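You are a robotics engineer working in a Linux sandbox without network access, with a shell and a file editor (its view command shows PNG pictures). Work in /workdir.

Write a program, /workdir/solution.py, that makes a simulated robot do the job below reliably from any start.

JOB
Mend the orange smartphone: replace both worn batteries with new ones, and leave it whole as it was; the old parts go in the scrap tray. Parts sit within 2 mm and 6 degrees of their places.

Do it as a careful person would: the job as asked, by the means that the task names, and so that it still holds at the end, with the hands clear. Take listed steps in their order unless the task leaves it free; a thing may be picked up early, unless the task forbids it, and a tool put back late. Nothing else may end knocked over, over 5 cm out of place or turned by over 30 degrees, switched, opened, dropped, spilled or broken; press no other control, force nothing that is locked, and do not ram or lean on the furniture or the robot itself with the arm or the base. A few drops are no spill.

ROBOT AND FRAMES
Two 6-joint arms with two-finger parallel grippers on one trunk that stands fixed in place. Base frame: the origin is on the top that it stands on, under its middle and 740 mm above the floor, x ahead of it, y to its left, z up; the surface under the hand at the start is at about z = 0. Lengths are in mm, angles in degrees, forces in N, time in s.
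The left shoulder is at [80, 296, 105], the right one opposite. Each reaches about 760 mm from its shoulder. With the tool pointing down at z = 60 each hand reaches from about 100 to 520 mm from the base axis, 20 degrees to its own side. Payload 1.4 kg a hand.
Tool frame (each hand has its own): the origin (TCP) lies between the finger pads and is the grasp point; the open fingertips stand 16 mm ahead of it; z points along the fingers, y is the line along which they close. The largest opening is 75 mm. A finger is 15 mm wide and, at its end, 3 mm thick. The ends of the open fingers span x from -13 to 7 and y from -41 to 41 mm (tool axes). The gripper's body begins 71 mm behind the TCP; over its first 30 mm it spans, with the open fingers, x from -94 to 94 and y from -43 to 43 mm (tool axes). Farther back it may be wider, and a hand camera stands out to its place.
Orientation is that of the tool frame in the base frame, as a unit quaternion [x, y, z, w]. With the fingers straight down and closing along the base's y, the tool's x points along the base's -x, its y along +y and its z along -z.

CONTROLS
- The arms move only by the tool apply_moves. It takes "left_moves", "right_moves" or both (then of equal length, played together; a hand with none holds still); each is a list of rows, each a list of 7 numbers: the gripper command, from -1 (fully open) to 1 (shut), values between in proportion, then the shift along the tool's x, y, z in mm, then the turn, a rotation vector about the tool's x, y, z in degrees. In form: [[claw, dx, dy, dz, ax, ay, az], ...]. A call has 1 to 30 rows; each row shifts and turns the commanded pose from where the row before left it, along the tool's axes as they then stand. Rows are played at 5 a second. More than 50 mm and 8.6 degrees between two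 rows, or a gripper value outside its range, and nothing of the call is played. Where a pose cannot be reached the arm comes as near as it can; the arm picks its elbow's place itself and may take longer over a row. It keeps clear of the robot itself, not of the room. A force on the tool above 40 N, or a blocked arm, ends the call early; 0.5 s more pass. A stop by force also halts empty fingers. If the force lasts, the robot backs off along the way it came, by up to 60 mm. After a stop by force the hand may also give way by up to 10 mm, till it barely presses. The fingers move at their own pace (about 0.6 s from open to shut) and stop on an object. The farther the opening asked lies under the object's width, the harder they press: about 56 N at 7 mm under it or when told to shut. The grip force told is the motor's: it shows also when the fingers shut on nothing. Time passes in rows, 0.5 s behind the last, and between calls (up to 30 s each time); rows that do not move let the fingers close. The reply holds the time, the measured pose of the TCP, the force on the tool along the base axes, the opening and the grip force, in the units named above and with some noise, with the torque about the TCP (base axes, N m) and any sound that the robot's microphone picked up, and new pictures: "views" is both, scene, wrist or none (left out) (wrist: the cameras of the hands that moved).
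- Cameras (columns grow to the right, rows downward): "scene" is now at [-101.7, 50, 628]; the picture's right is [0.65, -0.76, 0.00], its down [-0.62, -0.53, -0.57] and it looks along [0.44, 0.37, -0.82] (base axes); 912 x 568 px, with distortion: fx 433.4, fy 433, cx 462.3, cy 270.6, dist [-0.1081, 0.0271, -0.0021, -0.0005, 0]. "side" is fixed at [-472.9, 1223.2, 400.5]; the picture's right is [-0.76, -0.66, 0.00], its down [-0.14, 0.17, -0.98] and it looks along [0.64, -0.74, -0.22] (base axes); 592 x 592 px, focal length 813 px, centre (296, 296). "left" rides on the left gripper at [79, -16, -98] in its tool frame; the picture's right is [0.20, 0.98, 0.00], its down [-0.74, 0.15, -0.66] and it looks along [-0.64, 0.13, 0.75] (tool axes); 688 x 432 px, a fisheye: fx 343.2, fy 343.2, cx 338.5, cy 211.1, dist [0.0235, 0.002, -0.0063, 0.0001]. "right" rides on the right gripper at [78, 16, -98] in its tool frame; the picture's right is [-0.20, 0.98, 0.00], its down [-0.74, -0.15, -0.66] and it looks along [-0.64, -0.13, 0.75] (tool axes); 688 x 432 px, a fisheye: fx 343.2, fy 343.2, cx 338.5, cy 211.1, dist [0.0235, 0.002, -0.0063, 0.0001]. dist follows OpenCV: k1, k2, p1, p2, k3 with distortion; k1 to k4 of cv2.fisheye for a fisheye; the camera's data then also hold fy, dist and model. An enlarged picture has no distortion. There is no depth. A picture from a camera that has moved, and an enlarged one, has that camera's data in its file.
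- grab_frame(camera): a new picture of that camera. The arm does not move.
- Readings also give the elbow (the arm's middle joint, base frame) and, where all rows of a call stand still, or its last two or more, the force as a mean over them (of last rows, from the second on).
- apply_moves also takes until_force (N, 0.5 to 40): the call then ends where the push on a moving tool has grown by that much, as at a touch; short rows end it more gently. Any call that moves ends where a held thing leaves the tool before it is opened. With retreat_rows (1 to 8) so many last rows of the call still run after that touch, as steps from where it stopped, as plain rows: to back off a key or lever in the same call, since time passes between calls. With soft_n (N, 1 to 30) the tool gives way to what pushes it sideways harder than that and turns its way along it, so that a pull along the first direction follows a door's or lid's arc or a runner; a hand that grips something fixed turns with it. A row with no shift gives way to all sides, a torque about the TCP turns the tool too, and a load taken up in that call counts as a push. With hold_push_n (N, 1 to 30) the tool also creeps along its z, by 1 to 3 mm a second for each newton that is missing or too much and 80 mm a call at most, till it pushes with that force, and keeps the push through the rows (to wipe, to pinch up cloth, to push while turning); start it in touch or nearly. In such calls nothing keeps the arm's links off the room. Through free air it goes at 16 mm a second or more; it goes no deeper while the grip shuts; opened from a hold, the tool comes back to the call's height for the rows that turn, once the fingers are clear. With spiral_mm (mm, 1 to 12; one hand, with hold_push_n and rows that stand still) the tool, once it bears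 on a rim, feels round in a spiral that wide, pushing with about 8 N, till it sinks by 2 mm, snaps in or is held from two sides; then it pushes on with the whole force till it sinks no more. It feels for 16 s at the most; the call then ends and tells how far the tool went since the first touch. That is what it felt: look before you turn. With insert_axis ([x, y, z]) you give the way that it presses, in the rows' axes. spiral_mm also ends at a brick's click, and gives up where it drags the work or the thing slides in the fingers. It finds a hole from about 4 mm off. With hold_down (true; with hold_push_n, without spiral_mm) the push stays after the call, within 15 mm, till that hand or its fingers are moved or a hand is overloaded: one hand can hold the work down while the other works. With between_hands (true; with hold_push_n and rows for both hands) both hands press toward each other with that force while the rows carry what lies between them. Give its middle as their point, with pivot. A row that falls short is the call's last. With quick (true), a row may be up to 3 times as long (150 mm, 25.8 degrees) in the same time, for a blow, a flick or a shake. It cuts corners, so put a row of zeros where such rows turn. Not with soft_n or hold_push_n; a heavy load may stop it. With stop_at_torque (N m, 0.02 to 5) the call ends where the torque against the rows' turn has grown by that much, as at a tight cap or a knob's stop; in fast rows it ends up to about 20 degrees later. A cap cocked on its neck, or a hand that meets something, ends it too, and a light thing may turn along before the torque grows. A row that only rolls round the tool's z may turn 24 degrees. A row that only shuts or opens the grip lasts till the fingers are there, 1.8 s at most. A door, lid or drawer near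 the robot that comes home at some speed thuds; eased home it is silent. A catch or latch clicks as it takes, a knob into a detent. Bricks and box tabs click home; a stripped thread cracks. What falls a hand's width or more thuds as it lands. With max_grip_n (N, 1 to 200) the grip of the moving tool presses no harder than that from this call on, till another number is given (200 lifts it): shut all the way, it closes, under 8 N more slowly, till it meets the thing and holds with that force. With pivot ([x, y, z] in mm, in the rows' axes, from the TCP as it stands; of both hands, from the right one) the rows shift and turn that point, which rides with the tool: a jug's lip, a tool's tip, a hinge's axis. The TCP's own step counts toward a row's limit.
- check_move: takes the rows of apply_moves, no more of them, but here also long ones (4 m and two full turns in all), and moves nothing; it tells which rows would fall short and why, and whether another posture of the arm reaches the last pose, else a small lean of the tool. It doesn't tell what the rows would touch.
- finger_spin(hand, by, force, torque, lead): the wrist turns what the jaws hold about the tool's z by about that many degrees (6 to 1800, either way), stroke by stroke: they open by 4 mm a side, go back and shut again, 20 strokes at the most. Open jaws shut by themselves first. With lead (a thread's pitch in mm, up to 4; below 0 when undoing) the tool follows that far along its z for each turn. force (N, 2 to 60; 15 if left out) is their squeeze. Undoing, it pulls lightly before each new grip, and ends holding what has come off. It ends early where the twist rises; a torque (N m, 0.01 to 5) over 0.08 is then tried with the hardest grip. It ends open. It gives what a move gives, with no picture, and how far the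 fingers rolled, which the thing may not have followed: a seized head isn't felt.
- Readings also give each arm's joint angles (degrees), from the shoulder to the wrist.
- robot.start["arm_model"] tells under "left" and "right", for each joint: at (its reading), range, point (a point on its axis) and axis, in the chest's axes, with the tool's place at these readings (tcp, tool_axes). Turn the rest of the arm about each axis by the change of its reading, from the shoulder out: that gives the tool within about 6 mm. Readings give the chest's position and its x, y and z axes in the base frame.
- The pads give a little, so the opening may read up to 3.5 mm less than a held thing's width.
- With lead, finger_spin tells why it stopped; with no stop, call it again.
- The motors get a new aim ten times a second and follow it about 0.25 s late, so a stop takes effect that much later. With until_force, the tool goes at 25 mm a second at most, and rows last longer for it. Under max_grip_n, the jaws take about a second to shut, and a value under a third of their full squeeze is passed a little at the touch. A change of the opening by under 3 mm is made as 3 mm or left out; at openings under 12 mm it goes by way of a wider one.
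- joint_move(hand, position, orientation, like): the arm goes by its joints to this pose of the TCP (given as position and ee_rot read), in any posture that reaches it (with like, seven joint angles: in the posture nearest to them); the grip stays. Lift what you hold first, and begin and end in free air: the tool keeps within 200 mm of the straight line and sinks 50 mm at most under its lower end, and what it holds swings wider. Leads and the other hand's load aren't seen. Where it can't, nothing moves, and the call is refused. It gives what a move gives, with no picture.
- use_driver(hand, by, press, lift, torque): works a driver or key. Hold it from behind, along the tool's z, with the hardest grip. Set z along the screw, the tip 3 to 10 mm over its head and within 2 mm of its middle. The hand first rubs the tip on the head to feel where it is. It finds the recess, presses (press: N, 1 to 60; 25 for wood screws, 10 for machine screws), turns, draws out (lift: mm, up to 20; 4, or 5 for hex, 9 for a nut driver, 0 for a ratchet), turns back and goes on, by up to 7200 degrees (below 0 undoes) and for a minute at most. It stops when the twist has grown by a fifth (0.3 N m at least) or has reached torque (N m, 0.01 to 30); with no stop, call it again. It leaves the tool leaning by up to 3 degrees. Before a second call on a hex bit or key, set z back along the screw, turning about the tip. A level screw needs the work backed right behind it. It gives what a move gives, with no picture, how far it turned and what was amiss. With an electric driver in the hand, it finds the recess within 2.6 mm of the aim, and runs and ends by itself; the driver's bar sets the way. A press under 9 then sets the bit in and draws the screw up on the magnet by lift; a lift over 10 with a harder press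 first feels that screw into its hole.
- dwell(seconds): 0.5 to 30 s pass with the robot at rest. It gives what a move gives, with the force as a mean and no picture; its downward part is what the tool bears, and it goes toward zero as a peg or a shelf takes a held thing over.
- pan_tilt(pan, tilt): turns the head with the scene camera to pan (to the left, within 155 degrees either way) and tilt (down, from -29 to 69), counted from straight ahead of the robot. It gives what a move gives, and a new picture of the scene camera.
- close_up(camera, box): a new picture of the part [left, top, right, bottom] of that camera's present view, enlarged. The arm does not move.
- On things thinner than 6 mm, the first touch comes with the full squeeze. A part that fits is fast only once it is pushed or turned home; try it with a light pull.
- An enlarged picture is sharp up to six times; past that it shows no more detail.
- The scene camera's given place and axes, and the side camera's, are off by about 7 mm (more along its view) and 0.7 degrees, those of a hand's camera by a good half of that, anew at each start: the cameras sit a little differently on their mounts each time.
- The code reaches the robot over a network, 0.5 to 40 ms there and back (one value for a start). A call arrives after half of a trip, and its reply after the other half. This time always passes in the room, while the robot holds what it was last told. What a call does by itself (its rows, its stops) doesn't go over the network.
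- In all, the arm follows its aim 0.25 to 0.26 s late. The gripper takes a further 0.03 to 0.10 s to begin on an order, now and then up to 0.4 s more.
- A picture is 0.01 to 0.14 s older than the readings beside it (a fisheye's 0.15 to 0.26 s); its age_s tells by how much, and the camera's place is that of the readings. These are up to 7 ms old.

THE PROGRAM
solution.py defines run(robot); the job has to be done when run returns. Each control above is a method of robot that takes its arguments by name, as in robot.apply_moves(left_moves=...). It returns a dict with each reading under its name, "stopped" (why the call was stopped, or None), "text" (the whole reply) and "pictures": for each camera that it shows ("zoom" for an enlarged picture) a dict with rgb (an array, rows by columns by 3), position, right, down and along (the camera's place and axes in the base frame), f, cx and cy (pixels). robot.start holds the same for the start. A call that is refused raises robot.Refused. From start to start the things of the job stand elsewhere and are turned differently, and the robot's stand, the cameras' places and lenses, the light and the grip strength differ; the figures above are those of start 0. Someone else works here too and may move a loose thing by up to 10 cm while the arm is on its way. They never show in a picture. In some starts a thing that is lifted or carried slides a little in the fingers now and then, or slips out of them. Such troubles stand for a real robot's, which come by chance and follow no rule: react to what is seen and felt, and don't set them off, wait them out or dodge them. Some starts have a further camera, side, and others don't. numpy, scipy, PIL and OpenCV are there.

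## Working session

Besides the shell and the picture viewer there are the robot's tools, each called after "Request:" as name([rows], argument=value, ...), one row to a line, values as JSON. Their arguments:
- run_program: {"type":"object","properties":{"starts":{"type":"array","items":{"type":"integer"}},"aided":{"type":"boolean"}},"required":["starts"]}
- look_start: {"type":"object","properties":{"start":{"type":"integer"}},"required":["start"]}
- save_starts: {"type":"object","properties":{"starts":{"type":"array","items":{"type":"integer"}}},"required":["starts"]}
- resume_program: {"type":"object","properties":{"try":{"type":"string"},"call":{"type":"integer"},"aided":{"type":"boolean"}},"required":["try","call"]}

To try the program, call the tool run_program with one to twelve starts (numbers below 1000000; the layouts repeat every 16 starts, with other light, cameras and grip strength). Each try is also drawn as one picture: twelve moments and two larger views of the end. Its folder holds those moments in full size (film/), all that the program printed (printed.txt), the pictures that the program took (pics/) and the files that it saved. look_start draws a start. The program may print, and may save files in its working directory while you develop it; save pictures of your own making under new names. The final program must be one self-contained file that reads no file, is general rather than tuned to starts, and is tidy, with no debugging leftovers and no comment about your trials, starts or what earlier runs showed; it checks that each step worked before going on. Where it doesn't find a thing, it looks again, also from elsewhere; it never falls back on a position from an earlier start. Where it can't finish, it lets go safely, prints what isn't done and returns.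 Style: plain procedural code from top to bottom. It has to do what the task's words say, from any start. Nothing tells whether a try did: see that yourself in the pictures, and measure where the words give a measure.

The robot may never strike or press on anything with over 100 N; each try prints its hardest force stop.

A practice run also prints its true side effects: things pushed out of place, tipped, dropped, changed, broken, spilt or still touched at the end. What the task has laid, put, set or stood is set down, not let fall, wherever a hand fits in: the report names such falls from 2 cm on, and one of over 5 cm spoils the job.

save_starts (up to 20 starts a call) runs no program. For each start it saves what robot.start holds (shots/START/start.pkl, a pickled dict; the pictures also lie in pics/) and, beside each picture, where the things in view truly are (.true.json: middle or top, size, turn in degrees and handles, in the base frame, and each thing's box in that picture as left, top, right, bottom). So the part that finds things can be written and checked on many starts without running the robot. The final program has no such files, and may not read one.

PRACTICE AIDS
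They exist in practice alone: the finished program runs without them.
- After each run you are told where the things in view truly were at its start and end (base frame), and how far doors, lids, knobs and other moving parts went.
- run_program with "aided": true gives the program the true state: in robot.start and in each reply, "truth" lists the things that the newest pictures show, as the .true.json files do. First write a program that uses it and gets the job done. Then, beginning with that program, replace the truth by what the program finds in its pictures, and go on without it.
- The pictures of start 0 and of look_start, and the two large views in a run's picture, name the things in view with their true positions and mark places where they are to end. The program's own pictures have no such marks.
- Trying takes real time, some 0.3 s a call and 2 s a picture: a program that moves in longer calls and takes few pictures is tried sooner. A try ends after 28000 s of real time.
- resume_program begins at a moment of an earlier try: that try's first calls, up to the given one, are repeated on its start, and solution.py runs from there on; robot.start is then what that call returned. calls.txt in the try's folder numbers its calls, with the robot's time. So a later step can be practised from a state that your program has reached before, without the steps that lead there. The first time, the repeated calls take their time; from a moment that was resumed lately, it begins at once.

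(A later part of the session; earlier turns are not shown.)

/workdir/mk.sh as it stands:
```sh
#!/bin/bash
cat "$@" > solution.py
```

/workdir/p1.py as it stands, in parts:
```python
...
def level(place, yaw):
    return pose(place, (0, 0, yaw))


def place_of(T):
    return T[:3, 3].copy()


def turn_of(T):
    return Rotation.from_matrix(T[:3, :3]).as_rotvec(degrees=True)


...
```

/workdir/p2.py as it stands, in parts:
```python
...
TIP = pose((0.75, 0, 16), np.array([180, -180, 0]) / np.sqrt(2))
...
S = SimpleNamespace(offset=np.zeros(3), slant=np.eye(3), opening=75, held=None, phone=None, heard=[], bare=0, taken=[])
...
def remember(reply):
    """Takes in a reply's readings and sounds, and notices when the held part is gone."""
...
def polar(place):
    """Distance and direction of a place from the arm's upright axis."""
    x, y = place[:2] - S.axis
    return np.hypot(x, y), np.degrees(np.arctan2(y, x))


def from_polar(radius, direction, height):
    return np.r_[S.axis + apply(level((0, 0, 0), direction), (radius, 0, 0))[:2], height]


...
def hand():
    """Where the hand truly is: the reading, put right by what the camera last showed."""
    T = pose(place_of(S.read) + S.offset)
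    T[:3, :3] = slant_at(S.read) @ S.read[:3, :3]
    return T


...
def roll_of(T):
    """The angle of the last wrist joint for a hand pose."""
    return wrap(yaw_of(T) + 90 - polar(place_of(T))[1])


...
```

```bash
cd /workdir && cp solution.py sol_024.py && cat > probe.py <<'E'


def run(robot):
    S.robot = robot
    remember(robot.start)
    S.axis = np.array([60., 300.])
    out = open('probe.txt', 'w')
    print(robot.start['text'], file=out)
    print('polar', polar(place_of(hand())), 'z', hand()[2, 3], 'roll', roll_of(hand()), file=out)
    def check(T):
        step = inv(S.read @ inv(TIP)) @ (T @ inv(TIP))
        r = robot.check_move(left_moves=[[0.0, *map(float, place_of(step)), *map(float, turn_of(step))]])
        return r['text']
    for direction in (-60,):
        for roll in (-90, 0, 45, 90):
            for radius in (160, 140, 130, 120, 110, 100):
                for z in (48, 4):
                    T = level(from_polar(radius, direction, z), roll + direction - 90)
                    print(direction, roll, radius, z, check(T).replace('\n', ' | '), file=out)
    out.close()
E
./mk.sh p1.py p2.py dv.py p3.py probe.py
```

```text
(no output)
```

Request:
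resume_program(try="024_start103", call=415)

```text
start 103: the program ran to its end; ended at 521 s after 48 calls; force stops 0; side effects: none; picture: runs/025_start103/film.png
truly, at the start (base frame, mm): blue battery middle [303.0, 563.0, 14.0], turned -115.0 degrees; blue battery middle [230.0, 596.0, 14.0], turned -115.0 degrees; phone cover middle [269.0, 348.0, 29.0], turned -90.0 degrees; scrap tray top [299.0, 163.0, 4.0], turned -90.0 degrees; power bank cover middle [354.0, -188.0, 10.0], turned -90.0 degrees; power bank leaflet middle [533.0, -188.0, 133.0], turned -90.0 degrees; orange phone leaflet middle [530.0, 418.0, 133.0], turned -85.0 degrees; black work mat middle [304.0, -188.0, 2.0], turned -90.0 degrees; scrap tray middle [299.0, 163.0, 11.0], turned -90.0 degrees; power bank case middle [262.0, -188.0, 10.0], turned -90.0 degrees; charge display middle [339.0, -8.0, 14.0], turned -90.0 degrees; small parts mat middle [299.0, -8.0, 5.0], turned -90.0 degrees; green parts mat middle [266.0, 579.0, 5.0], turned -115.0 degrees; charger board middle [265.0, -8.0, 14.0], turned -90.0 degrees
truly, at the end (base frame, mm): blue battery middle [269.0, 355.0, 26.0], turned -90.0 degrees; blue battery middle [269.0, 322.0, 26.0], turned -89.0 degrees; connector shield middle [269.0, 375.0, 26.0], turned -90.0 degrees; charging coil middle [269.0, 337.0, 26.0], turned -90.0 degrees; speaker module middle [269.0, 301.0, 26.0], turned -90.0 degrees; phone cover middle [139.0, 184.0, 5.0], turned -154.0 degrees; worn battery middle [326.0, 163.0, 8.0], turned 180.0 degrees; worn battery middle [274.0, 162.0, 8.0], turned -180.0 degrees; scrap tray top [299.0, 163.0, 4.0], turned -90.0 degrees; power bank cover middle [354.0, -188.0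, 10.0], turned -90.0 degrees; power bank leaflet middle [533.0, -188.0, 133.0], turned -90.0 degrees; scrap tray middle [299.0, 163.0, 11.0], turned -90.0 degrees; black work mat middle [304.0, -188.0, 2.0], turned -90.0 degrees; power bank case middle [262.0, -188.0, 10.0], turned -90.0 degrees; charger board middle [265.0, -8.0, 14.0], turned -90.0 degrees; small parts mat middle [299.0, -8.0, 5.0], turned -90.0 degrees
```

```bash
cd /workdir && cut -c1-330 runs/025_start103/probe.txt
```

```text
clock: 520.4
left_position: [130.6, 183.0, 61.5]
left_ee_rot: [-0.232, 0.973, 0.014, -0.01]
left_wrist_force: [-0.6, 0.2, -0.5]
left_ft_torque: [-0.03, -0.05, 0.01]
left_gripper_width: 70.7
left_grip_force: 0.1
left_joint angles: [41.4, -25.6, 0.0, 139.0, 68.5, 90.0, 68.2]
left_elbow: [-10.8, 362.0, 343.0]
right_position: [396.6, -296.9, 121.8]
right_ee_rot: [0.0, 1.0, 0.002, -0.014]
right_wrist_force: [0.4, 0.5, 0.5]
right_ft_torque: [0.0, -0.02, 0.02]
right_gripper_width: 75.1
right_grip_force: 0.1
right_joint angles: [0.4, 26.0, 0.0, 73.6, 82.0, 89.8, 0.4]
right_elbow: [196.0, -299.0, 342.0]
left joints allow a turn about the tool's z of: [80.0, -30.0]
chest position: [0.2, -0.1, 104.8]
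chest axes: [[1.0, 0.0, 0.0], [0.0, 1.0, 0.0], [0.0, 0.0, 1.0]]
head pan, tilt: [49.5, 46.9]
polar (np.float64(136.07393155729656), np.float64(-59.27830827481722)) z 45.519178717269035 roll 86.08862111381086
-60 -90 160 48 every row is in reach
-60 -90 160 4 left hand would fall short: row 1 (row 1: the arm would meet the robot's body; short by 25.0 mm and 93.0 degrees; another posture of the arm reaches the last pose)
-60 -90 140 48 left hand would fall short: row 1 (row 1: the arm would meet the robot's body; short by 3.0 mm and 90.0 degrees; another posture of the arm reaches the last pose)
-60 -90 140 4 left hand would fall short: row 1 (row 1: the arm would meet the robot's body; short by 23.0 mm and 98.0 degrees; no clear posture reaches the last pose from here; it does with the tool turned by [26.0, 15.0, 0.0] degrees about the base axes)
-60 -90 130 48 left hand would fall short: row 1 (row 1: the arm would meet the robot's body; short by 4.0 mm and 93.0 degrees; no clear posture reaches the last pose from here; it does with the tool turned by [13.0, 7.0, 0.0] degrees about the base axes)
-60 -90 130 4 left hand would fall short: row 1 (row 1: the arm would meet the robot's body; short by 24.0 mm and 100.0 degrees; no clear posture reaches the last pose from here)
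-60 -90 120 48 left hand would fall short: row 1 (row 1: the arm would meet the robot's body; short by 9.0 mm and 96.0 degrees; no clear posture reaches the last pose from here; it does with the tool turned by [13.0, 7.0, 0.0] degrees about the base axes)
-60 -90 120 4 left hand would fall short: row 1 (row 1: the arm would meet the robot's body; short by 26.0 mm and 101.0 degrees; no clear posture reaches the last pose from here)
-60 -90 110 48 left hand would fall short: row 1 (row 1: the arm would meet the robot's body; short by 15.0 mm and 98.0 degrees; no clear posture reaches the last pose from here; it does with the tool turned by [13.0, 7.0, 0.0] degrees about the base axes)
-60 -90 110 4 left hand would fall short: row 1 (row 1: the arm would meet the robot's body; short by 29.0 mm and 103.0 degrees; no clear posture reaches the last pose from here)
-60 -90 100 48 left hand would fall short: row 1 (row 1: the arm would meet the robot's body; short by 21.0 mm and 100.0 degrees; no clear posture reaches the last pose from here; it does with the tool turned by [26.0, 15.0, 0.0] degrees about the base axes)
-60 -90 100 4 left hand would fall short: row 1 (row 1: the arm would meet the robot's body; short by 33.0 mm and 104.0 degrees; no clear posture reaches the last pose from here)
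-60 0 160 48 every row is in reach
-60 0 160 4 every row is in reach
-60 0 140 48 every row is in reach
-60 0 140 4 left hand would fall short: row 1 (row 1: the arm would meet the robot's body; short by 5.0 mm and 11.0 degrees; no clear posture reaches the last pose from here; it does with the tool turned by [13.0, 7.0, 0.0] degrees about the base axes)
-60 0 130 48 left hand would fall short: row 1 (row 1: the arm would meet the robot's body; short by 0.0 mm and 5.0 degrees; no clear posture reaches the last pose from here; it does with the tool turned by [4.0, 14.0, 0.0] degrees about the base axes)
-60 0 130 4 left hand would fall short: row 1 (row 1: the arm would meet the robot's body; short by 7.0 mm and 15.0 degrees; no clear posture reaches the last pose from here; it does with the tool turned by [14.0, -4.0, 0.0] degrees about the base axes)
-60 0 120 48 left hand would fall short: row 1 (row 1: the arm would meet the robot's body; short by 2.0 mm and 9.0 degrees; no clear posture reaches the last pose from here; it does with the tool turned by [4.0, 14.0, 0.0] degrees about the base axes)
-60 0 120 4 left hand would fall short: row 1 (row 1: the arm would meet the robot's body; short by 9.0 mm and 18.0 degrees; no clear posture reaches the last pose from here; it does with the tool turned by [8.0, 29.0, 0.0] degrees about the base axes)
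-60 0 110 48 left hand would fall short: row 1 (row 1: the arm would meet the robot's body; short by 4.0 mm and 13.0 degrees; no clear posture reaches the last pose from here; it does with the tool turned by [8.0, 29.0, 0.0] degrees about the base axes)
-60 0 110 4 left hand would fall short: row 1 (row 1: the arm would meet the robot's body; short by 11.0 mm and 20.0 degrees; no clear posture reaches the last pose from here; it does with the tool turned by [26.0, 15.0, 0.0] degrees about the base axes)
-60 0 100 48 left hand would fall short: row 1 (row 1: the arm would meet the robot's body; short by 6.0 mm and 15.0 degrees; no clear posture reaches the last pose from here; it does with the tool turned by [8.0, 29.0, 0.0] degrees about the base axes)
-60 0 100 4 left hand would fall short: row 1 (row 1: the arm would meet the robot's body; short by 14.0 mm and 22.0 degrees; no clear posture reaches the last pose from here)
-60 45 160 48 every row is in reach
-60 45 160 4 every row is in reach
-60 45 140 48 every row is in reach
-60 45 140 4 every row is in reach
-60 45 130 48 every row is in reach
-60 45 130 4 every row is in reach
-60 45 120 48 every row is in reach
-60 45 120 4 every row is in reach
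-60 45 110 48 every row is in reach
-60 45 110 4 every row is in reach
-60 45 100 48 left hand would fall short: row 1 (row 1: the arm would meet the robot's body; short by 17.0 mm and 20.0 degrees; another posture of the arm reaches the last pose)
-60 45 100 4 left hand would fall short: row 1 (row 1: the arm would meet the robot's body; short by 35.0 mm and 27.0 degrees; another posture of the arm reaches the last pose)
-60 90 160 48 every row is in reach
-60 90 160 4 every row is in reach
-60 90 140 48 every row is in reach
-60 90 140 4 left hand would fall short: row 1 (row 1: the arm would meet the robot's body; short by 14.0 mm and 1.0 degrees; no clear posture reaches the last pose from here; it does with the tool turned by [-7.0, 13.0, 0.0] degrees about the base axes)
-60 90 130 48 every row is in reach
-60 90 130 4 left hand would fall short: row 1 (row 1: the arm would meet the robot's body; short by 26.0 mm and 2.0 degrees; no clear posture reaches the last pose from here)
-60 90 120 48 left hand would fall short: row 1 (row 1: the arm would meet the robot's body; short by 12.0 mm and 3.0 degrees; no clear posture reaches the last pose from here; it does with the tool turned by [13.0, 7.0, 0.0] degrees about the base axes)
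-60 90 120 4 left hand would fall short: row 1 (row 1: the arm would meet the robot's body; short by 35.0 mm and 3.0 degrees; no clear posture reaches the last pose from here)
-60 90 110 48 left hand would fall short: row 1 (row 1: the arm would meet the robot's body; short by 21.0 mm and 3.0 degrees; no clear posture reaches the last pose from here; it does with the tool turned by [13.0, 7.0, 0.0] degrees about the base axes)
-60 90 110 4 left hand would fall short: row 1 (row 1: the arm would meet the robot's body; short by 41.0 mm and 3.0 degrees; no clear posture reaches the last pose from here)
-60 90 100 48 left hand would fall short: row 1 (row 1: the arm would meet the robot's body; short by 32.0 mm and 3.0 degrees; no clear posture reaches the last pose from here)
-60 90 100 4 left hand would fall short: row 1 (row 1: the arm would meet the robot's body; short by 48.0 mm and 3.0 degrees; no clear posture reaches the last pose from here)
```

```bash
cd /workdir && python - <<'E'
import cv2,numpy as np,glob,re
ims=[]
for s in (100,101,102,103,104,105):
    fs=sorted(glob.glob(f'runs/024_start{s}/bare*.png'),key=lambda f:int(re.findall(r'bare(\d+)',f)[0]))
    im=cv2.imread(fs[2])
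    for r in (185,240,300,340): cv2.circle(im,(400,400),r,(0,0,255),1)
    for l in open(f'runs/024_start{s}/trace.txt'):
        if 'DOWN' in l and 'battery' not in l:
            x,y,z=map(float,re.findall(r'at \[(.*)\]',l)[0].split())
            cv2.circle(im,(int(x-60+400),int(800-(y-300+400))),10,(255,0,0),-1)
    ims.append(cv2.resize(im,(500,500),interpolation=cv2.INTER_AREA))
cv2.imwrite('tmp/a.png',np.vstack([np.hstack(ims[:3]),np.hstack(ims[3:])]))
E
grep -h "LOST" runs/0{1,2}*/trace.txt | wc -l; for d in runs/0{18,19,20,21,24}_*; do grep -H "match agreed \(0.[89]\|1.0\)" $d/trace.txt | cut -c1-170; done
```

```text
5
runs/019_start0/trace.txt:[17.2]   part cover pic 2 match agreed 1.0 [270.88 346.84  34.97  -0.6   -1.15  -0.93] in hand [  6.94  -0.89 -25.82  -0.2   -1.39  -1.59]
runs/019_start0/trace.txt:[253.6]   part new battery pic 52 match agreed 0.89 [-82.46 157.57  18.94   0.53  -0.36  15.2 ] in hand [ 10.87  10.86 -30.43   0.64  -0.49  -0.
runs/019_start0/trace.txt:[268.9]   part new battery pic 56 match agreed 0.84 [-82.27 157.3   50.28   1.1    0.07  14.9 ] in hand [-0.03 -4.22  3.19  0.91  0.15 -0.01]
runs/019_start0/trace.txt:[306.3]   part new battery pic 65 match agreed 1.0 [ -5.78 179.8   17.98   0.09  -0.81  15.  ] in hand [ 10.28  10.55 -32.96  -0.66  -0.55  -1.1
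runs/019_start0/trace.txt:[452.3]   part coil pic 100 match agreed 0.83 [  0.11 -10.85  31.53  -0.92   0.09   0.31] in hand [-0.15  0.07  4.13  0.9  -0.14 -0.14]
runs/019_start0/trace.txt:[456.2]   part coil pic 101 match agreed 0.83 [ -0.23 -10.9   31.68  -1.01  -0.19  -0.26] in hand [-0.14  0.06  4.17  0.98 -0.09 -0.64]
runs/019_start3/trace.txt:[19.4]   part cover pic 2 match agreed 1.0 [322.42 349.43  34.36  -0.08  -1.45   1.49] in hand [ 13.79   5.69 -25.78  -0.16  -0.88   0.52]
runs/019_start3/trace.txt:[269.7]   part new battery pic 61 match agreed 1.0 [-117.83  215.16   19.39    0.52   -0.97   -3.11] in hand [  6.37  21.13 -31.01   0.74  -0.92
runs/019_start3/trace.txt:[294.8]   part new battery pic 68 match agreed 0.82 [ -0.53 -24.35  32.75   0.05   0.32  -0.09] in hand [-0.12 -3.05  2.4  -0.22  0.05 -0.31]
runs/019_start3/trace.txt:[325.7]   part new battery pic 75 match agreed 1.0 [-35.83 210.47  17.63   0.38  -1.01  -2.98] in hand [  7.14  18.27 -32.75   0.22  -0.6    1.8
runs/020_start1/trace.txt:[112.6]   part coil pic 22 match agreed 0.84 [ -0.01 -10.98  30.28   0.27  -0.01  -0.  ] in hand [ 0.09  1.    4.86  0.38 -0.13  0.  ]
runs/020_start1/trace.txt:[118.2]   part coil pic 23 match agreed 0.8 [ -1.32 -11.24  51.68   0.07   0.47  -0.  ] in hand [-0.16  1.07  4.95  0.38 -0.1   0.12]
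runs/020_start1/trace.txt:[131.1]   part coil pic 24 match agreed 0.8 [-113.62 -213.72    8.85   -0.13   -0.22  -31.64] in hand [ 1.39  1.86 -6.96  0.57 -0.67 -0.26]
runs/020_start1/trace.txt:[262.6]   part new battery pic 48 match agreed 0.99 [-13.2  156.51  17.75   0.21  -0.21   9.02] in hand [  8.34  17.6  -31.95   0.31   0.04   1.
runs/020_start1/trace.txt:[320.1]   part new battery pic 64 match agreed 0.88 [ 67.98 165.51  18.22   0.26  -0.5    8.78] in hand [ 14.12  13.55 -36.11  -0.12   0.05   1.
runs/020_start1/trace.txt:[352.5]   part new battery pic 73 match agreed 0.84 [-0.19  7.61 35.31 -0.2  -0.15 -0.12] in hand [-0.19 -2.45  3.03  0.99 -0.37 -0.23]
runs/020_start1/trace.txt:[355.8]   part new battery pic 74 match agreed 0.8 [-0.24  7.83 28.67 -0.22 -0.19  0.26] in hand [-0.18 -2.55  3.18  1.07 -0.43 -0.2 ]
runs/020_start1/trace.txt:[411.7]   part coil pic 86 match agreed 0.8 [-114.54 -215.02    8.83   -0.2    -0.13  -31.59] in hand [  0.73  -4.62 -38.6   -0.4   -0.35   0.05
runs/020_start1/trace.txt:[442.9]   part coil pic 94 match agreed 0.82 [-0.68 -9.44 37.87  0.07 -0.16  0.01] in hand [-0.12  0.43  4.93 -0.16 -0.04 -0.17]
runs/020_start1/trace.txt:[449.0]   part coil pic 96 match agreed 0.82 [ -0.12 -10.02  36.11  -1.58  -0.1   -0.19] in hand [-0.18  0.62  4.7   0.73 -0.28 -0.2 ]
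runs/020_start2/trace.txt:[17.1]   part cover pic 2 match agreed 1.0 [316.98 349.4   32.89   1.06  -1.21  -2.84] in hand [-13.46  -9.28 -28.8    1.54  -1.2   -3.65]
runs/020_start2/trace.txt:[87.9]   part coil pic 15 match agreed 0.82 [ -0.06 -10.43  30.11   0.31   0.06  -0.02] in hand [ 0.45  0.19  5.58  0.33  0.12 -0.14]
runs/020_start2/trace.txt:[91.5]   part coil pic 16 match agreed 0.81 [ -0.09 -10.3   29.97   0.53   0.33   0.2 ] in hand [ 1.08 -0.87  3.94  0.32  0.34  0.14]
runs/020_start2/trace.txt:[94.9]   part coil pic 17 match agreed 0.82 [ -0.02 -10.89  30.26   0.35  -0.01  -0.04] in hand [ 1.25  0.1   4.92 -0.29 -0.63  0.08]
runs/020_start2/trace.txt:[231.3]   part new battery pic 39 match agreed 1.0 [-155.89  206.28   18.87    1.7     1.9   -28.69] in hand [-20.42  -8.32 -29.48   1.66   2.43
runs/020_start2/trace.txt:[269.3]   part new battery pic 49 match agreed 1.0 [-83.57 170.64  17.19   0.67   1.3  -28.61] in hand [-16.94  -5.67 -32.67   0.21   1.62  -2.3
runs/020_start2/trace.txt:[360.5]   part coil pic 69 match agreed 0.8 [-243.87  172.63   13.51    1.19   -0.08   89.17] in hand [  3.4   -3.46 -32.65   0.59  -1.69   0.75
runs/020_start2/trace.txt:[391.3]   part coil pic 77 match agreed 0.83 [ -0.76 -13.08  32.03  -0.1    0.07   0.15] in hand [-0.19 -0.17  3.45  0.9  -0.23 -0.26]
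runs/020_start2/trace.txt:[395.3]   part coil pic 78 match agreed 0.84 [  3.06 -10.4   40.25  -0.32  -0.74  -0.02] in hand [-0.16 -0.16  3.53  0.25 -0.18 -0.24]
runs/020_start2/trace.txt:[420.4]   part speaker pic 84 match agreed 1.0 [ -47.33 -295.22   10.26   -1.53    0.67  -51.48] in hand [ 25.82 -22.28 -38.28  -2.05  -0.17  -7
runs/020_start4/trace.txt:[18.2]   part cover pic 2 match agreed 1.0 [269.55 398.33  33.45   0.78  -0.96  -1.16] in hand [-13.51  11.51 -26.84   0.94  -0.64  -1.65]
runs/020_start4/trace.txt:[253.7]   part new battery pic 41 match agreed 1.0 [-144.3   177.4    18.84    0.74    0.22   22.21] in hand [ -4.16  26.28 -31.34   0.99   0.28
runs/020_start4/trace.txt:[275.0]   part new battery pic 46 match agreed 0.84 [-147.22  176.53   49.72    1.12   -0.06   21.58] in hand [-0.11 -2.56  2.55  0.77  0.05  0.
runs/020_start4/trace.txt:[297.1]   part new battery pic 52 match agreed 1.0 [-70.54 209.29  18.73   0.42  -0.06  22.11] in hand [ -2.63  26.17 -33.05   0.02   0.43  -1. 
runs/020_start4/trace.txt:[811.1]   part coil pic 142 match agreed 0.83 [  0.4  -11.64  37.45   0.22  -0.28   0.28] in hand [-0.25  0.52  4.09  0.39 -0.06 -0.42]
runs/020_start4/trace.txt:[1040.1]   part cover pic 180 match agreed 0.98 [-5.25 10.02 38.47 -4.29 -8.69  0.15] in hand [-2.48 14.03  7.91 -2.82 -8.35  0.45]
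runs/020_start4/trace.txt:[1109.4]   part cover pic 191 match agreed 0.96 [-3.53 13.99 37.36 -4.27 -4.27  0.38] in hand [-1.46 14.64  7.35 -3.79 -4.26  0.33]
runs/020_start5/trace.txt:[94.0]   part coil pic 15 match agreed 0.85 [  0.01 -11.13  30.67   0.09   0.     0.05] in hand [ 0.78 -0.41 -3.57  0.05  0.59  0.39]
runs/020_start5/trace.txt:[97.3]   part coil pic 16 match agreed 0.84 [ -0.07 -10.89  30.3    0.39   0.08   0.18] in hand [-0.86 -1.11  2.89  0.56  0.13  0.15]
runs/020_start5/trace.txt:[100.9]   part coil pic 17 match agreed 0.85 [ -0.01 -10.95  30.36   0.27  -0.05   0.02] in hand [ 0.64  0.53  5.61  0.11 -0.11 -0.1 ]
runs/020_start5/trace.txt:[104.4]   part coil pic 18 match agreed 0.83 [  0.01 -11.06  30.54   0.14   0.04   0.09] in hand [ 1.11 -0.73  5.13 -0.31 -0.05 -0.13]
runs/020_start5/trace.txt:[110.0]   part coil pic 19 match agreed 0.83 [ -2.16 -11.37  52.86   0.1    0.57  -0.05] in hand [-0.13 -0.64  4.8  -0.21  0.09 -0.16]
runs/020_start5/trace.txt:[123.9]   part coil pic 20 match agreed 0.8 [-278.39  167.65   11.45    0.58   -0.02   95.25] in hand [ 3.09 -1.43 -6.8   0.27 -0.65  0.02]
runs/020_start5/trace.txt:[244.8]   part new battery pic 41 match agreed 1.0 [-95.27 227.6   18.37   0.18  -0.   -24.42] in hand [  0.46  10.71 -30.5    0.36   0.39  -1.3
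runs/020_start5/trace.txt:[280.9]   part new battery pic 50 match agreed 1.0 [-20.71 196.26  16.5   -0.21  -0.31 -24.49] in hand [  0.14   9.43 -33.03  -0.53  -0.21  -1.2
runs/020_start5/trace.txt:[379.2]   part coil pic 73 match agreed 0.8 [-277.67  166.56   11.21    0.97    0.39   95.42] in hand [ -5.11   1.23 -39.73   0.99   0.32   0.76
runs/020_start5/trace.txt:[384.0]   part coil pic 74 match agreed 0.8 [-277.18  166.28   11.73    0.68   -0.13   95.42] in hand [ 0.8   1.05 -2.87 -0.03 -0.48 -0.37]
runs/020_start5/trace.txt:[409.1]   part coil pic 80 match agreed 0.8 [  3.09 -11.73  37.45   0.41  -0.22  -0.5 ] in hand [-0.13  0.69  3.8  -0.08  0.25 -0.11]
runs/020_start5/trace.txt:[412.2]   part coil pic 81 match agreed 0.84 [  0.04 -10.47  35.29   1.3   -0.31  -0.22] in hand [-0.15  0.88  3.65  1.15 -0.01  0.11]
runs/020_start6/trace.txt:[110.0]   part coil pic 18 match agreed 0.84 [  0.18 -11.1   30.66   0.07  -0.06  -0.09] in hand [-0.95  1.31  3.84 -0.01  0.04  0.18]
runs/020_start6/trace.txt:[113.2]   part coil pic 19 match agreed 0.81 [  0.07 -11.03  30.5    0.22  -0.01  -0.01] in hand [ 0.78 -0.9   4.1   0.31 -0.19 -0.06]
runs/020_start6/trace.txt:[118.7]   part coil pic 20 match agreed 0.82 [ -0.46 -10.53  51.01  -0.16   0.42  -0.35] in hand [-0.18 -1.    4.03  0.18 -0.09 -0.22]
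runs/020_start6/trace.txt:[135.9]   part coil pic 21 match agreed 0.8 [-303.13   89.43   13.78    0.73   -0.16  106.7 ] in hand [ 0.59 -1.17 -7.89  0.82 -1.36  0.37]
runs/020_start6/trace.txt:[271.2]   part new battery pic 46 match agreed 1.0 [-30.76 159.95  19.69   0.06  -0.22 -11.04] in hand [ 12.35  -0.88 -31.01  -0.06   0.26  -2.2
runs/020_start6/trace.txt:[304.2]   part new battery pic 55 match agreed 1.0 [ 47.5  147.48  18.44  -0.01  -0.23 -11.03] in hand [ 16.39  -4.82 -31.81  -0.47   0.32  -2.8
runs/020_start6/trace.txt:[414.9]   part coil pic 83 match agreed 0.8 [-302.95   89.57   13.42    0.96    0.08  107.07] in hand [ -4.08   1.3  -38.89   0.65   0.05   0.59
runs/020_start6/trace.txt:[435.6]   part coil pic 88 match agreed 0.82 [-303.94   87.75   52.83    0.65    0.22  106.78] in hand [-0.17  0.37  3.97 -0.27  0.11  0.06]
runs/020_start6/trace.txt:[453.6]   part coil pic 92 match agreed 0.83 [  0.17 -10.69  32.    -2.12  -0.35   0.26] in hand [-0.21  0.04  4.24  0.5  -0.43 -0.32]
runs/020_start7/trace.txt:[18.6]   part cover pic 2 match agreed 0.98 [268.82 344.78  32.14  -0.01   1.36  -0.1 ] in hand [ -3.74 -14.37 -28.64   0.32   1.52  -0.99]
runs/020_start7/trace.txt:[98.2]   part coil pic 16 match agreed 0.84 [ -0.19 -10.78  30.14   0.51  -0.19   0.09] in hand [-0.32  0.21  4.33 -0.17 -0.08 -0.  ]
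runs/020_start7/trace.txt:[117.1]   part coil pic 18 match agreed 0.8 [-137.51  242.55   12.44    1.25   -0.44   76.19] in hand [ 2.01 -0.52 -6.14  0.57 -1.54 -0.25]
runs/020_start7/trace.txt:[247.2]   part new battery pic 41 match agreed 1.0 [-38.49 245.93  20.19   0.01   0.26 -24.75] in hand [  3.67 -10.17 -30.2   -0.38   0.95  -0.2
runs/020_start7/trace.txt:[285.5]   part new battery pic 51 match agreed 1.0 [ 33.64 212.9   19.08   0.13  -0.05 -24.86] in hand [  4.98 -11.53 -33.46  -0.28  -0.04  -0.5
runs/020_start7/trace.txt:[308.5]   part new battery pic 57 match agreed 0.85 [ 0.62  6.27 34.97 -0.02  0.05  0.11] in hand [-0.04  0.06  2.48  0.31  0.2  -0.09]
runs/020_start7/trace.txt:[374.8]   part coil pic 69 match agreed 0.8 [-136.64  244.42   11.18    1.19    0.09   76.41] in hand [ 13.98  -6.89 -34.16  -0.38  -2.79   0.59
runs/020_start7/trace.txt:[379.5]   part coil pic 70 match agreed 0.8 [-136.54  244.51   11.01    1.37   -0.68   76.04] in hand [-3.27 -2.48 -5.01 -1.04 -0.29 -0.63]
runs/020_start7/trace.txt:[382.4]   part coil pic 71 match agreed 0.8 [-136.82  244.25   11.03    1.39   -0.74   75.88] in hand [-0.3   1.13 -3.72  0.07  0.02 -0.09]
runs/020_start7/trace.txt:[385.4]   part coil pic 72 match agreed 0.8 [-136.45  244.35   11.24    1.18   -0.67   76.12] in hand [-0.06  0.22  4.59 -0.05  0.19  0.14]
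runs/020_start7/trace.txt:[411.6]   part coil pic 79 match agreed 0.8 [ -0.27 -10.33  31.66  -1.68  -0.09  -0.22] in hand [-0.16  1.77  3.39  1.08  0.17  0.23]
runs/020_start8/trace.txt:[116.4]   part coil pic 20 match agreed 0.8 [-105.04 -182.45    8.33    0.72   -0.23  -29.78] in hand [ 0.59  0.4  -7.02  0.69 -0.19  0.04]
runs/020_start8/trace.txt:[226.4]   part new battery pic 39 match agreed 1.0 [-46.71 263.85  15.92   0.76   0.96 -26.89] in hand [-12.45  24.05 -35.51   0.32   1.5   -2.7
runs/020_start8/trace.txt:[276.2]   part new battery pic 52 match agreed 0.99 [ 27.48 229.33  15.88  -0.07   0.26 -27.08] in hand [ -9.98  19.95 -37.77  -0.94   0.6   -2.
runs/020_start8/trace.txt:[305.2]   part new battery pic 59 match agreed 0.8 [ 0.99  6.68 36.78 -0.09 -0.29  0.03] in hand [-0.11 -0.93  2.03 -0.02 -0.6   0.12]
runs/020_start8/trace.txt:[308.1]   part new battery pic 60 match agreed 0.82 [-0.51  6.4  34.59  0.1  -0.18 -0.05] in hand [-0.12 -0.81  1.91  0.19 -0.6   0.07]
runs/020_start8/trace.txt:[311.4]   part new battery pic 61 match agreed 0.82 [ 0.07  7.02 29.08  0.26  0.2  -0.2 ] in hand [-0.12 -0.77  1.94  0.46 -0.6   0.03]
runs/020_start8/trace.txt:[372.6]   part coil pic 74 match agreed 0.8 [-102.84 -185.53    9.41    0.26   -0.25  -29.65] in hand [  1.91  -5.11 -38.62  -0.02  -0.39  -0.02
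runs/020_start8/trace.txt:[377.2]   part coil pic 75 match agreed 0.8 [-102.16 -185.46    9.2     0.26   -0.31  -29.49] in hand [ 0.83  1.82 -5.59 -0.09 -0.12  0.25]
runs/020_start8/trace.txt:[393.4]   part coil pic 79 match agreed 0.82 [  0.5  -10.04  37.11  -0.17   0.03   0.21] in hand [-0.12  0.2   4.9  -0.24  0.49 -0.05]
runs/020_start8/trace.txt:[397.2]   part coil pic 80 match agreed 0.84 [  0.16 -10.9   31.45  -0.11  -0.15   0.39] in hand [-0.08 -0.11  5.21 -0.18  0.42  0.1 ]
runs/020_start9/trace.txt:[85.9]   part coil pic 14 match agreed 0.85 [  0.06 -11.07  30.73  -0.02  -0.31  -0.11] in hand [-0.75  0.79 -5.72  0.2   0.15 -0.08]
runs/020_start9/trace.txt:[88.9]   part coil pic 15 match agreed 0.82 [ -0.03 -10.87  30.36   0.3   -0.15  -0.01] in hand [0.66 1.08 4.08 0.56 0.25 0.01]
runs/020_start9/trace.txt:[92.4]   part coil pic 16 match agreed 0.83 [ -0.04 -10.94  30.43   0.21  -0.06   0.09] in hand [-0.13 -0.45  4.84 -0.07  0.05  0.12]
runs/020_start9/trace.txt:[97.6]   part coil pic 17 match agreed 0.82 [ -0.69 -10.75  52.6    0.25   0.35  -0.01] in hand [-0.02 -0.14  4.68  0.05  0.09  0.13]
runs/020_start9/trace.txt:[110.7]   part coil pic 18 match agreed 0.8 [-239.53  184.33   14.04    1.47   -0.03   86.55] in hand [ 0.57 -0.44 -7.08  1.23 -0.95  0.4 ]
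runs/020_start9/trace.txt:[337.8]   part coil pic 63 match agreed 0.8 [-239.13  185.77   13.4     1.45   -0.05   86.76] in hand [ -0.64   1.59 -38.23   0.95  -0.18   0.82
runs/020_start9/trace.txt:[342.3]   part coil pic 64 match agreed 0.8 [-239.94  185.61   12.98    1.58   -0.03   86.78] in hand [-0.75  1.01 -4.14  0.34  0.17 -0.2 ]
runs/020_start9/trace.txt:[365.3]   part coil pic 70 match agreed 0.82 [ -0.19 -10.8   31.72  -0.12  -0.07   0.5 ] in hand [ 0.    0.17  4.51  0.12 -0.54 -0.31]
runs/021_start10/trace.txt:[96.4]   part coil pic 16 match agreed 0.85 [ -0.18 -11.37  30.47   0.22  -0.79  -0.74] in hand [ -1.17  -0.53 -27.75  -0.1   -0.24  -1.64]
runs/021_start10/trace.txt:[100.5]   part coil pic 17 match agreed 0.83 [ -0.24 -10.82  30.33   0.26  -0.22  -0.08] in hand [-1.11  1.31 -5.05  0.23  0.45  1.28]
runs/021_start10/trace.txt:[103.3]   part coil pic 18 match agreed 0.84 [ -0.21 -10.62  30.02   0.47  -0.44  -0.26] in hand [-0.41  0.38 -5.25  0.35 -0.24  0.2 ]
runs/021_start10/trace.txt:[106.3]   part coil pic 19 match agreed 0.82 [ -0.13 -10.74  30.16   0.38  -0.19  -0.02] in hand [-0.39  0.19  4.52 -0.    0.32 -0.06]
runs/021_start10/trace.txt:[111.8]   part coil pic 20 match agreed 0.84 [ -2.2  -11.39  51.43  -0.02   0.29  -0.04] in hand [-0.18  0.35  4.32 -0.19  0.44  0.07]
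runs/021_start10/trace.txt:[127.8]   part coil pic 21 match agreed 0.8 [-282.03   86.16   13.72    1.35   -0.78   97.59] in hand [ 1.78 -0.5  -7.8   0.23 -1.39  0.04]
runs/021_start10/trace.txt:[237.3]   part new battery pic 40 match agreed 1.0 [-147.97  187.67   17.97    0.74    1.12   -8.89] in hand [-14.52  18.57 -30.92   0.68   1.4
runs/021_start10/trace.txt:[278.3]   part new battery pic 51 match agreed 1.0 [-66.24 174.78  17.33   0.22   0.35  -8.77] in hand [-11.6   21.29 -36.98  -0.44   0.65  -0.
runs/021_start10/trace.txt:[407.6]   part coil pic 82 match agreed 0.84 [  1.18 -11.99  33.76  -5.18   0.24  -0.25] in hand [-0.23  1.3   3.65  1.32 -0.34 -0.11]
runs/021_start10/trace.txt:[423.6]   part coil pic 87 match agreed 0.84 [  0.08 -10.92  31.41   0.45  -0.28   0.26] in hand [-0.15  0.84  4.3   0.65  0.04  0.48]
runs/021_start11/trace.txt:[100.7]   part coil pic 19 match agreed 0.84 [ -0.04 -11.07  30.48   0.21  -0.16  -0.  ] in hand [ 0.69  0.04  4.42  0.18 -0.16  0.07]
runs/021_start11/trace.txt:[106.0]   part coil pic 20 match agreed 0.84 [ -2.42 -10.9   51.74   0.44   0.4   -0.12] in hand [-0.13 -0.26  3.98  0.31 -0.12  0.01]
runs/021_start11/trace.txt:[118.8]   part coil pic 21 match agreed 0.81 [-180.51 -184.27    9.92   -0.31    0.03  -45.68] in hand [ 1.49 -0.43 -8.24 -0.15 -0.52  0.34]
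runs/021_start11/trace.txt:[301.9]   part shield pic 58 match agreed 0.8 [-104.87 -238.77   11.83    0.78    0.64  -49.89] in hand [  0.75  -2.43 -36.17  -0.09   1.08   0
runs/021_start11/trace.txt:[357.0]   part shield pic 73 match agreed 0.8 [-0.13 27.1  34.63 -0.    0.09  0.06] in hand [ 0.76 -0.22  6.6  -1.36  2.92 -3.58]
runs/021_start11/trace.txt:[361.2]   part shield pic 74 match agreed 0.8 [ 2.07 27.93 38.6   0.09 -0.12  0.18] in hand [ 0.76 -0.22  6.62 -1.41  3.09 -3.47]
runs/021_start11/trace.txt:[364.4]   part shield pic 75 match agreed 0.8 [ 0.33 27.59 35.94  0.    0.19  0.34] in hand [ 0.76 -0.25  6.66 -1.45  3.27 -3.35]
runs/021_start11/trace.txt:[367.6]   part shield pic 76 match agreed 0.82 [-0.54 27.07 34.62 -0.09  0.24  0.17] in hand [ 0.76 -0.29  6.72 -1.53  3.46 -3.22]
runs/021_start11/trace.txt:[371.9]   part shield pic 77 match agreed 0.83 [ 1.38 27.61 37.99  0.05 -0.34 -0.07] in hand [ 0.79 -0.41  6.9  -1.67  3.67 -3.08]
runs/021_start11/trace.txt:[375.0]   part shield pic 78 match agreed 0.85 [-0.05 27.04 37.47 -0.2   0.12 -0.02] in hand [ 0.83 -0.52  7.05 -1.79  3.89 -2.92]
runs/021_start11/trace.txt:[538.4]   part coil pic 118 match agreed 0.8 [-178.96 -183.      9.03   -0.29   -0.22  -45.43] in hand [ 0.39  2.6  -3.35 -0.28  0.13  0.41]
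runs/021_start11/trace.txt:[554.5]   part coil pic 122 match agreed 0.82 [ 0.73 -9.92 38.7   0.1  -0.04 -0.19] in hand [-0.17 -0.55  4.17  0.1   0.3   0.05]
runs/021_start11/trace.txt:[557.6]   part coil pic 123 match agreed 0.81 [ -0.5  -10.24  35.75   0.03   0.03  -0.07] in hand [-0.17 -0.54  4.15  0.04  0.28  0.11]
runs/021_start11/trace.txt:[561.0]   part coil pic 124 match agreed 0.83 [ -0.26 -11.02  31.25  -0.1   -0.06   0.44] in hand [-0.12 -0.77  4.44  0.13  0.28  0.29]
runs/021_start11/trace.txt:[591.2]   part speaker pic 129 match agreed 1.0 [-132.52 -239.64    6.51    0.59   -0.24  -33.34] in hand [  75.12   30.77 -127.25   -0.87    1
runs/021_start2/trace.txt:[17.0]   part cover pic 2 match agreed 1.0 [317.   349.32  32.78   1.02  -1.19  -2.91] in hand [-12.74  -8.74 -29.23   1.58  -1.27  -3.57]
runs/021_start2/trace.txt:[89.9]   part coil pic 15 match agreed 0.85 [ -0.05 -10.93  30.41   0.19  -0.24  -0.15] in hand [-1.31 -0.22 -4.79  0.39  0.11  0.07]
runs/021_start2/trace.txt:[93.2]   part coil pic 16 match agreed 0.82 [ -0.05 -10.78  30.09   0.47   0.11   0.01] in hand [ 0.37 -0.74  4.25  0.45  0.57 -0.19]
runs/021_start2/trace.txt:[263.0]   part new battery pic 47 match agreed 1.0 [-156.23  206.79   18.52    1.8     1.88  -28.65] in hand [-20.72  -9.44 -29.36   1.52   2.48
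runs/021_start2/trace.txt:[301.5]   part new battery pic 57 match agreed 1.0 [-83.99 171.15  17.51   0.63   1.16 -28.57] in hand [-16.27  -8.59 -32.3    0.05   1.66  -2.2
runs/021_start2/trace.txt:[404.1]   part coil pic 81 match agreed 0.8 [-243.84  172.84   14.17    0.97   -0.23   88.65] in hand [ -2.6   -0.41 -36.19   0.67  -0.02   1.13
runs/021_start2/trace.txt:[418.1]   part coil pic 84 match agreed 0.84 [-244.28  171.84   53.67    0.76   -0.38   88.89] in hand [ 0.08  0.06  3.88 -0.03 -0.01  0.24]
runs/021_start2/trace.txt:[425.9]   part coil pic 86 match agreed 0.83 [  1.44 -11.16  36.02   1.61  -0.16  -0.32] in hand [-0.23  0.67  2.99  1.81 -0.14  0.41]
runs/021_start2/trace.txt:[440.6]   part coil pic 91 match agreed 0.84 [  1.1  -10.28  37.33  -2.55   0.01  -0.14] in hand [-0.25  0.87  2.77  2.95 -0.22 -0.49]
runs/021_start2/trace.txt:[446.7]   part coil pic 93 match agreed 0.85 [  0.08 -10.28  31.59  -3.04   0.13   0.39] in hand [-0.22  0.48  3.06  1.53 -0.32 -0.37]
runs/021_start4/trace.txt:[18.1]   part cover pic 2 match agreed 1.0 [269.46 398.36  33.37   0.71  -0.83  -1.19] in hand [-13.41  11.04 -27.23   0.95  -0.59  -1.84]
runs/021_start4/trace.txt:[243.9]   part new battery pic 40 match agreed 1.0 [-144.44  177.54   18.67    0.69    0.54   22.19] in hand [ -6.37  26.89 -29.34   0.81   0.57
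runs/021_start4/trace.txt:[279.5]   part new battery pic 49 match agreed 1.0 [-71.33 209.75  18.84   0.35  -0.04  22.13] in hand [ -4.5   26.61 -33.04  -0.06   0.43  -0.9
runs/021_start4/trace.txt:[413.8]   part coil pic 78 match agreed 0.81 [ 2.26 -9.95 37.27  0.03 -0.26 -0.24] in hand [-0.26  1.4   4.05  1.47 -0.03 -0.  ]
runs/021_start4/trace.txt:[416.8]   part coil pic 79 match agreed 0.85 [  0.45 -11.21  36.87  -0.07  -0.11  -0.35] in hand [-0.25  1.33  4.15  1.44  0.01 -0.2 ]
runs/021_start4/trace.txt:[423.4]   part coil pic 81 match agreed 0.85 [  0.27 -11.17  31.9   -0.    -0.37   0.27] in hand [ 1.74  1.75 -4.82  1.64 -0.99 -0.08]
runs/024_start100/trace.txt:[263.1]   part new battery pic 42 match agreed 1.0 [-144.97  177.51   18.86    0.64    0.16   22.09] in hand [ -5.81  10.68 -26.22   1.04   0.
runs/024_start100/trace.txt:[297.3]   part new battery pic 50 match agreed 1.0 [-70.91 209.15  18.69   0.32  -0.16  22.14] in hand [ -6.16  10.53 -32.05  -0.03   0.14  -0
runs/024_start100/trace.txt:[410.2]   part coil pic 74 match agreed 0.81 [ 2.25 -9.85 37.4   0.29 -0.44  0.11] in hand [-0.09  0.95  4.8   0.71  0.2   0.09]
runs/024_start100/trace.txt:[416.3]   part coil pic 76 match agreed 0.84 [  0.25 -10.16  36.96   0.03  -0.13  -0.5 ] in hand [-0.14  1.15  4.52  0.88  0.1   0.01]
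runs/024_start100/trace.txt:[423.2]   part coil pic 78 match agreed 0.85 [ -0.2  -11.37  31.86   0.15  -0.32   0.  ] in hand [ 0.86  1.39 -3.85  1.48 -0.77 -0.43]
runs/024_start101/trace.txt:[113.8]   part coil pic 18 match agreed 0.8 [-265.93  180.75   12.15    0.22   -0.05   92.49] in hand [ 1.03 -0.53 -5.59  0.67 -0.    0.26]
runs/024_start101/trace.txt:[227.2]   part new battery pic 37 match agreed 1.0 [-94.95 227.36  18.2    0.    -0.23 -24.43] in hand [ -3.15  27.15 -30.76   0.32  -0.01  -0
runs/024_start101/trace.txt:[268.5]   part new battery pic 48 match agreed 1.0 [-20.93 196.87  17.06  -0.39  -0.39 -24.12] in hand [ -2.92  27.84 -36.87  -0.96  -0.16  -0
runs/024_start101/trace.txt:[377.4]   part coil pic 74 match agreed 0.8 [-265.6   179.43   11.04    0.62    0.37   92.43] in hand [ -2.67   2.97 -38.53   0.45  -0.03   0.
runs/024_start101/trace.txt:[405.6]   part coil pic 81 match agreed 0.81 [  1.88 -11.55  37.31  -0.24   0.11   0.19] in hand [-0.1   0.32  3.75  0.61 -0.25  0.28]
runs/024_start102/trace.txt:[225.8]   part new battery pic 36 match agreed 1.0 [-30.07 160.87  18.97   0.46  -0.13 -10.89] in hand [-11.02   5.55 -32.22   0.2    0.1   -2
runs/024_start102/trace.txt:[265.6]   part new battery pic 47 match agreed 1.0 [ 47.85 149.28  17.99   0.53   0.52 -11.05] in hand [-13.07   4.85 -34.53   0.11   1.08  -2
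runs/024_start102/trace.txt:[379.2]   part coil pic 75 match agreed 0.8 [-273.45  108.12   12.33    1.06    0.62   97.15] in hand [  0.83  -1.16 -36.67   0.95  -0.24   1.
runs/024_start102/trace.txt:[414.4]   part coil pic 83 match agreed 0.83 [  2.03 -11.14  38.03   0.28  -0.13  -0.21] in hand [-0.1   0.91  4.54  0.18  0.13  0.18]
runs/024_start102/trace.txt:[417.3]   part coil pic 84 match agreed 0.8 [  0.19 -12.15  36.78   0.89  -0.33  -0.45] in hand [ 0.04  0.76  5.06  0.8  -0.08  0.2 ]
runs/024_start103/trace.txt:[95.8]   part coil pic 15 match agreed 0.83 [ -0.05 -11.08  30.57   0.16  -0.15   0.04] in hand [-0.65 -0.24  3.61  0.21  0.08  0.32]
runs/024_start103/trace.txt:[102.6]   part coil pic 17 match agreed 0.84 [ -0.   -11.11  30.6    0.15  -0.07   0.07] in hand [-0.12  0.3   5.09 -0.16 -0.15  0.07]
runs/024_start103/trace.txt:[242.0]   part new battery pic 39 match agreed 0.91 [-36.7  246.12  20.21   0.67   0.55 -24.91] in hand [-17.69  11.8  -29.86   0.54   0.82   
runs/024_start103/trace.txt:[283.0]   part new battery pic 50 match agreed 0.92 [ 34.67 212.91  19.22   0.13  -0.23 -24.68] in hand [-17.28  11.48 -31.44  -0.28  -0.19   
runs/024_start103/trace.txt:[374.1]   part coil pic 70 match agreed 0.8 [-258.66  135.62   12.43    0.91    0.08  106.3 ] in hand [ -0.38   0.48 -37.63   0.48   0.04   0.
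runs/024_start103/trace.txt:[392.1]   part coil pic 74 match agreed 0.83 [-259.61  133.72   51.97    0.63    0.5   106.7 ] in hand [-0.08 -0.03  3.92 -0.02  0.09  0.43]
runs/024_start103/trace.txt:[404.1]   part coil pic 76 match agreed 0.8 [  3.44 -12.45  37.43   0.25  -0.21  -0.35] in hand [-0.07 -0.07  3.99  0.18  0.12  0.07]
runs/024_start103/trace.txt:[407.2]   part coil pic 77 match agreed 0.82 [ -0.71 -10.49  36.16   0.17  -0.08  -0.09] in hand [-0.1   0.03  3.85  0.18  0.    0.41]
runs/024_start103/trace.txt:[485.7]   part cover pic 93 match agreed 0.86 [-129.31 -158.82   11.13   -0.92    0.06  -63.88] in hand [-47.14  23.6  -36.85  -0.74  -0.43   
runs/024_start104/trace.txt:[20.8]   part cover pic 3 match agreed 1.0 [370.03 354.88  32.32   2.75  -4.87  -2.6 ] in hand [-15.3    0.   -25.45   3.13  -5.12  -3.26]
runs/024_start104/trace.txt:[120.7]   part coil pic 20 match agreed 0.8 [-183.93 -204.61   10.21    0.21    0.09  -48.17] in hand [ 1.06 -0.39 -6.56  0.35  0.34  0.23]
runs/024_start104/trace.txt:[243.3]   part new battery pic 42 match agreed 1.0 [-48.2  263.12  15.57   1.42   1.38 -26.94] in hand [-23.98   1.43 -34.92   0.84   1.82  -2
runs/024_start104/trace.txt:[298.6]   part new battery pic 57 match agreed 1.0 [ 27.14 231.85  15.26   1.     1.13 -26.91] in hand [-22.65   3.88 -34.34   0.27   1.62  -3
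runs/024_start104/trace.txt:[412.9]   part coil pic 83 match agreed 0.8 [-180.96 -208.93    9.9     0.13    0.12  -48.19] in hand [ 1.23  1.47 -4.1  -0.16  0.08  0.6 ]
runs/024_start104/trace.txt:[434.0]   part coil pic 88 match agreed 0.84 [  0.25 -11.27  31.81   0.14  -0.16   0.09] in hand [-0.08 -0.17  4.32  0.3   0.33  0.31]
runs/024_start105/trace.txt:[133.0]   part coil pic 23 match agreed 0.8 [-101.19 -300.55   12.06   -1.76    0.25  -57.95] in hand [ 1.47 -1.3  -5.09 -1.68 -1.19 -0.03]
runs/024_start105/trace.txt:[257.4]   part new battery pic 45 match agreed 1.0 [-83.02 164.01  19.46   0.85   0.51   0.42] in hand [ -4.21  -7.68 -28.96   1.03   0.51  -1
runs/024_start105/trace.txt:[291.2]   part new battery pic 54 match agreed 1.0 [ -3.89 166.54  18.12   0.44  -0.1    0.54] in hand [ -5.03  -8.43 -34.28  -0.08   0.45  -1
runs/024_start105/trace.txt:[395.0]   part coil pic 77 match agreed 0.8 [ -99.6  -300.08   11.52   -1.92    0.29  -57.64] in hand [-0.6   0.18 -4.75 -0.85  0.05  0.25]
```

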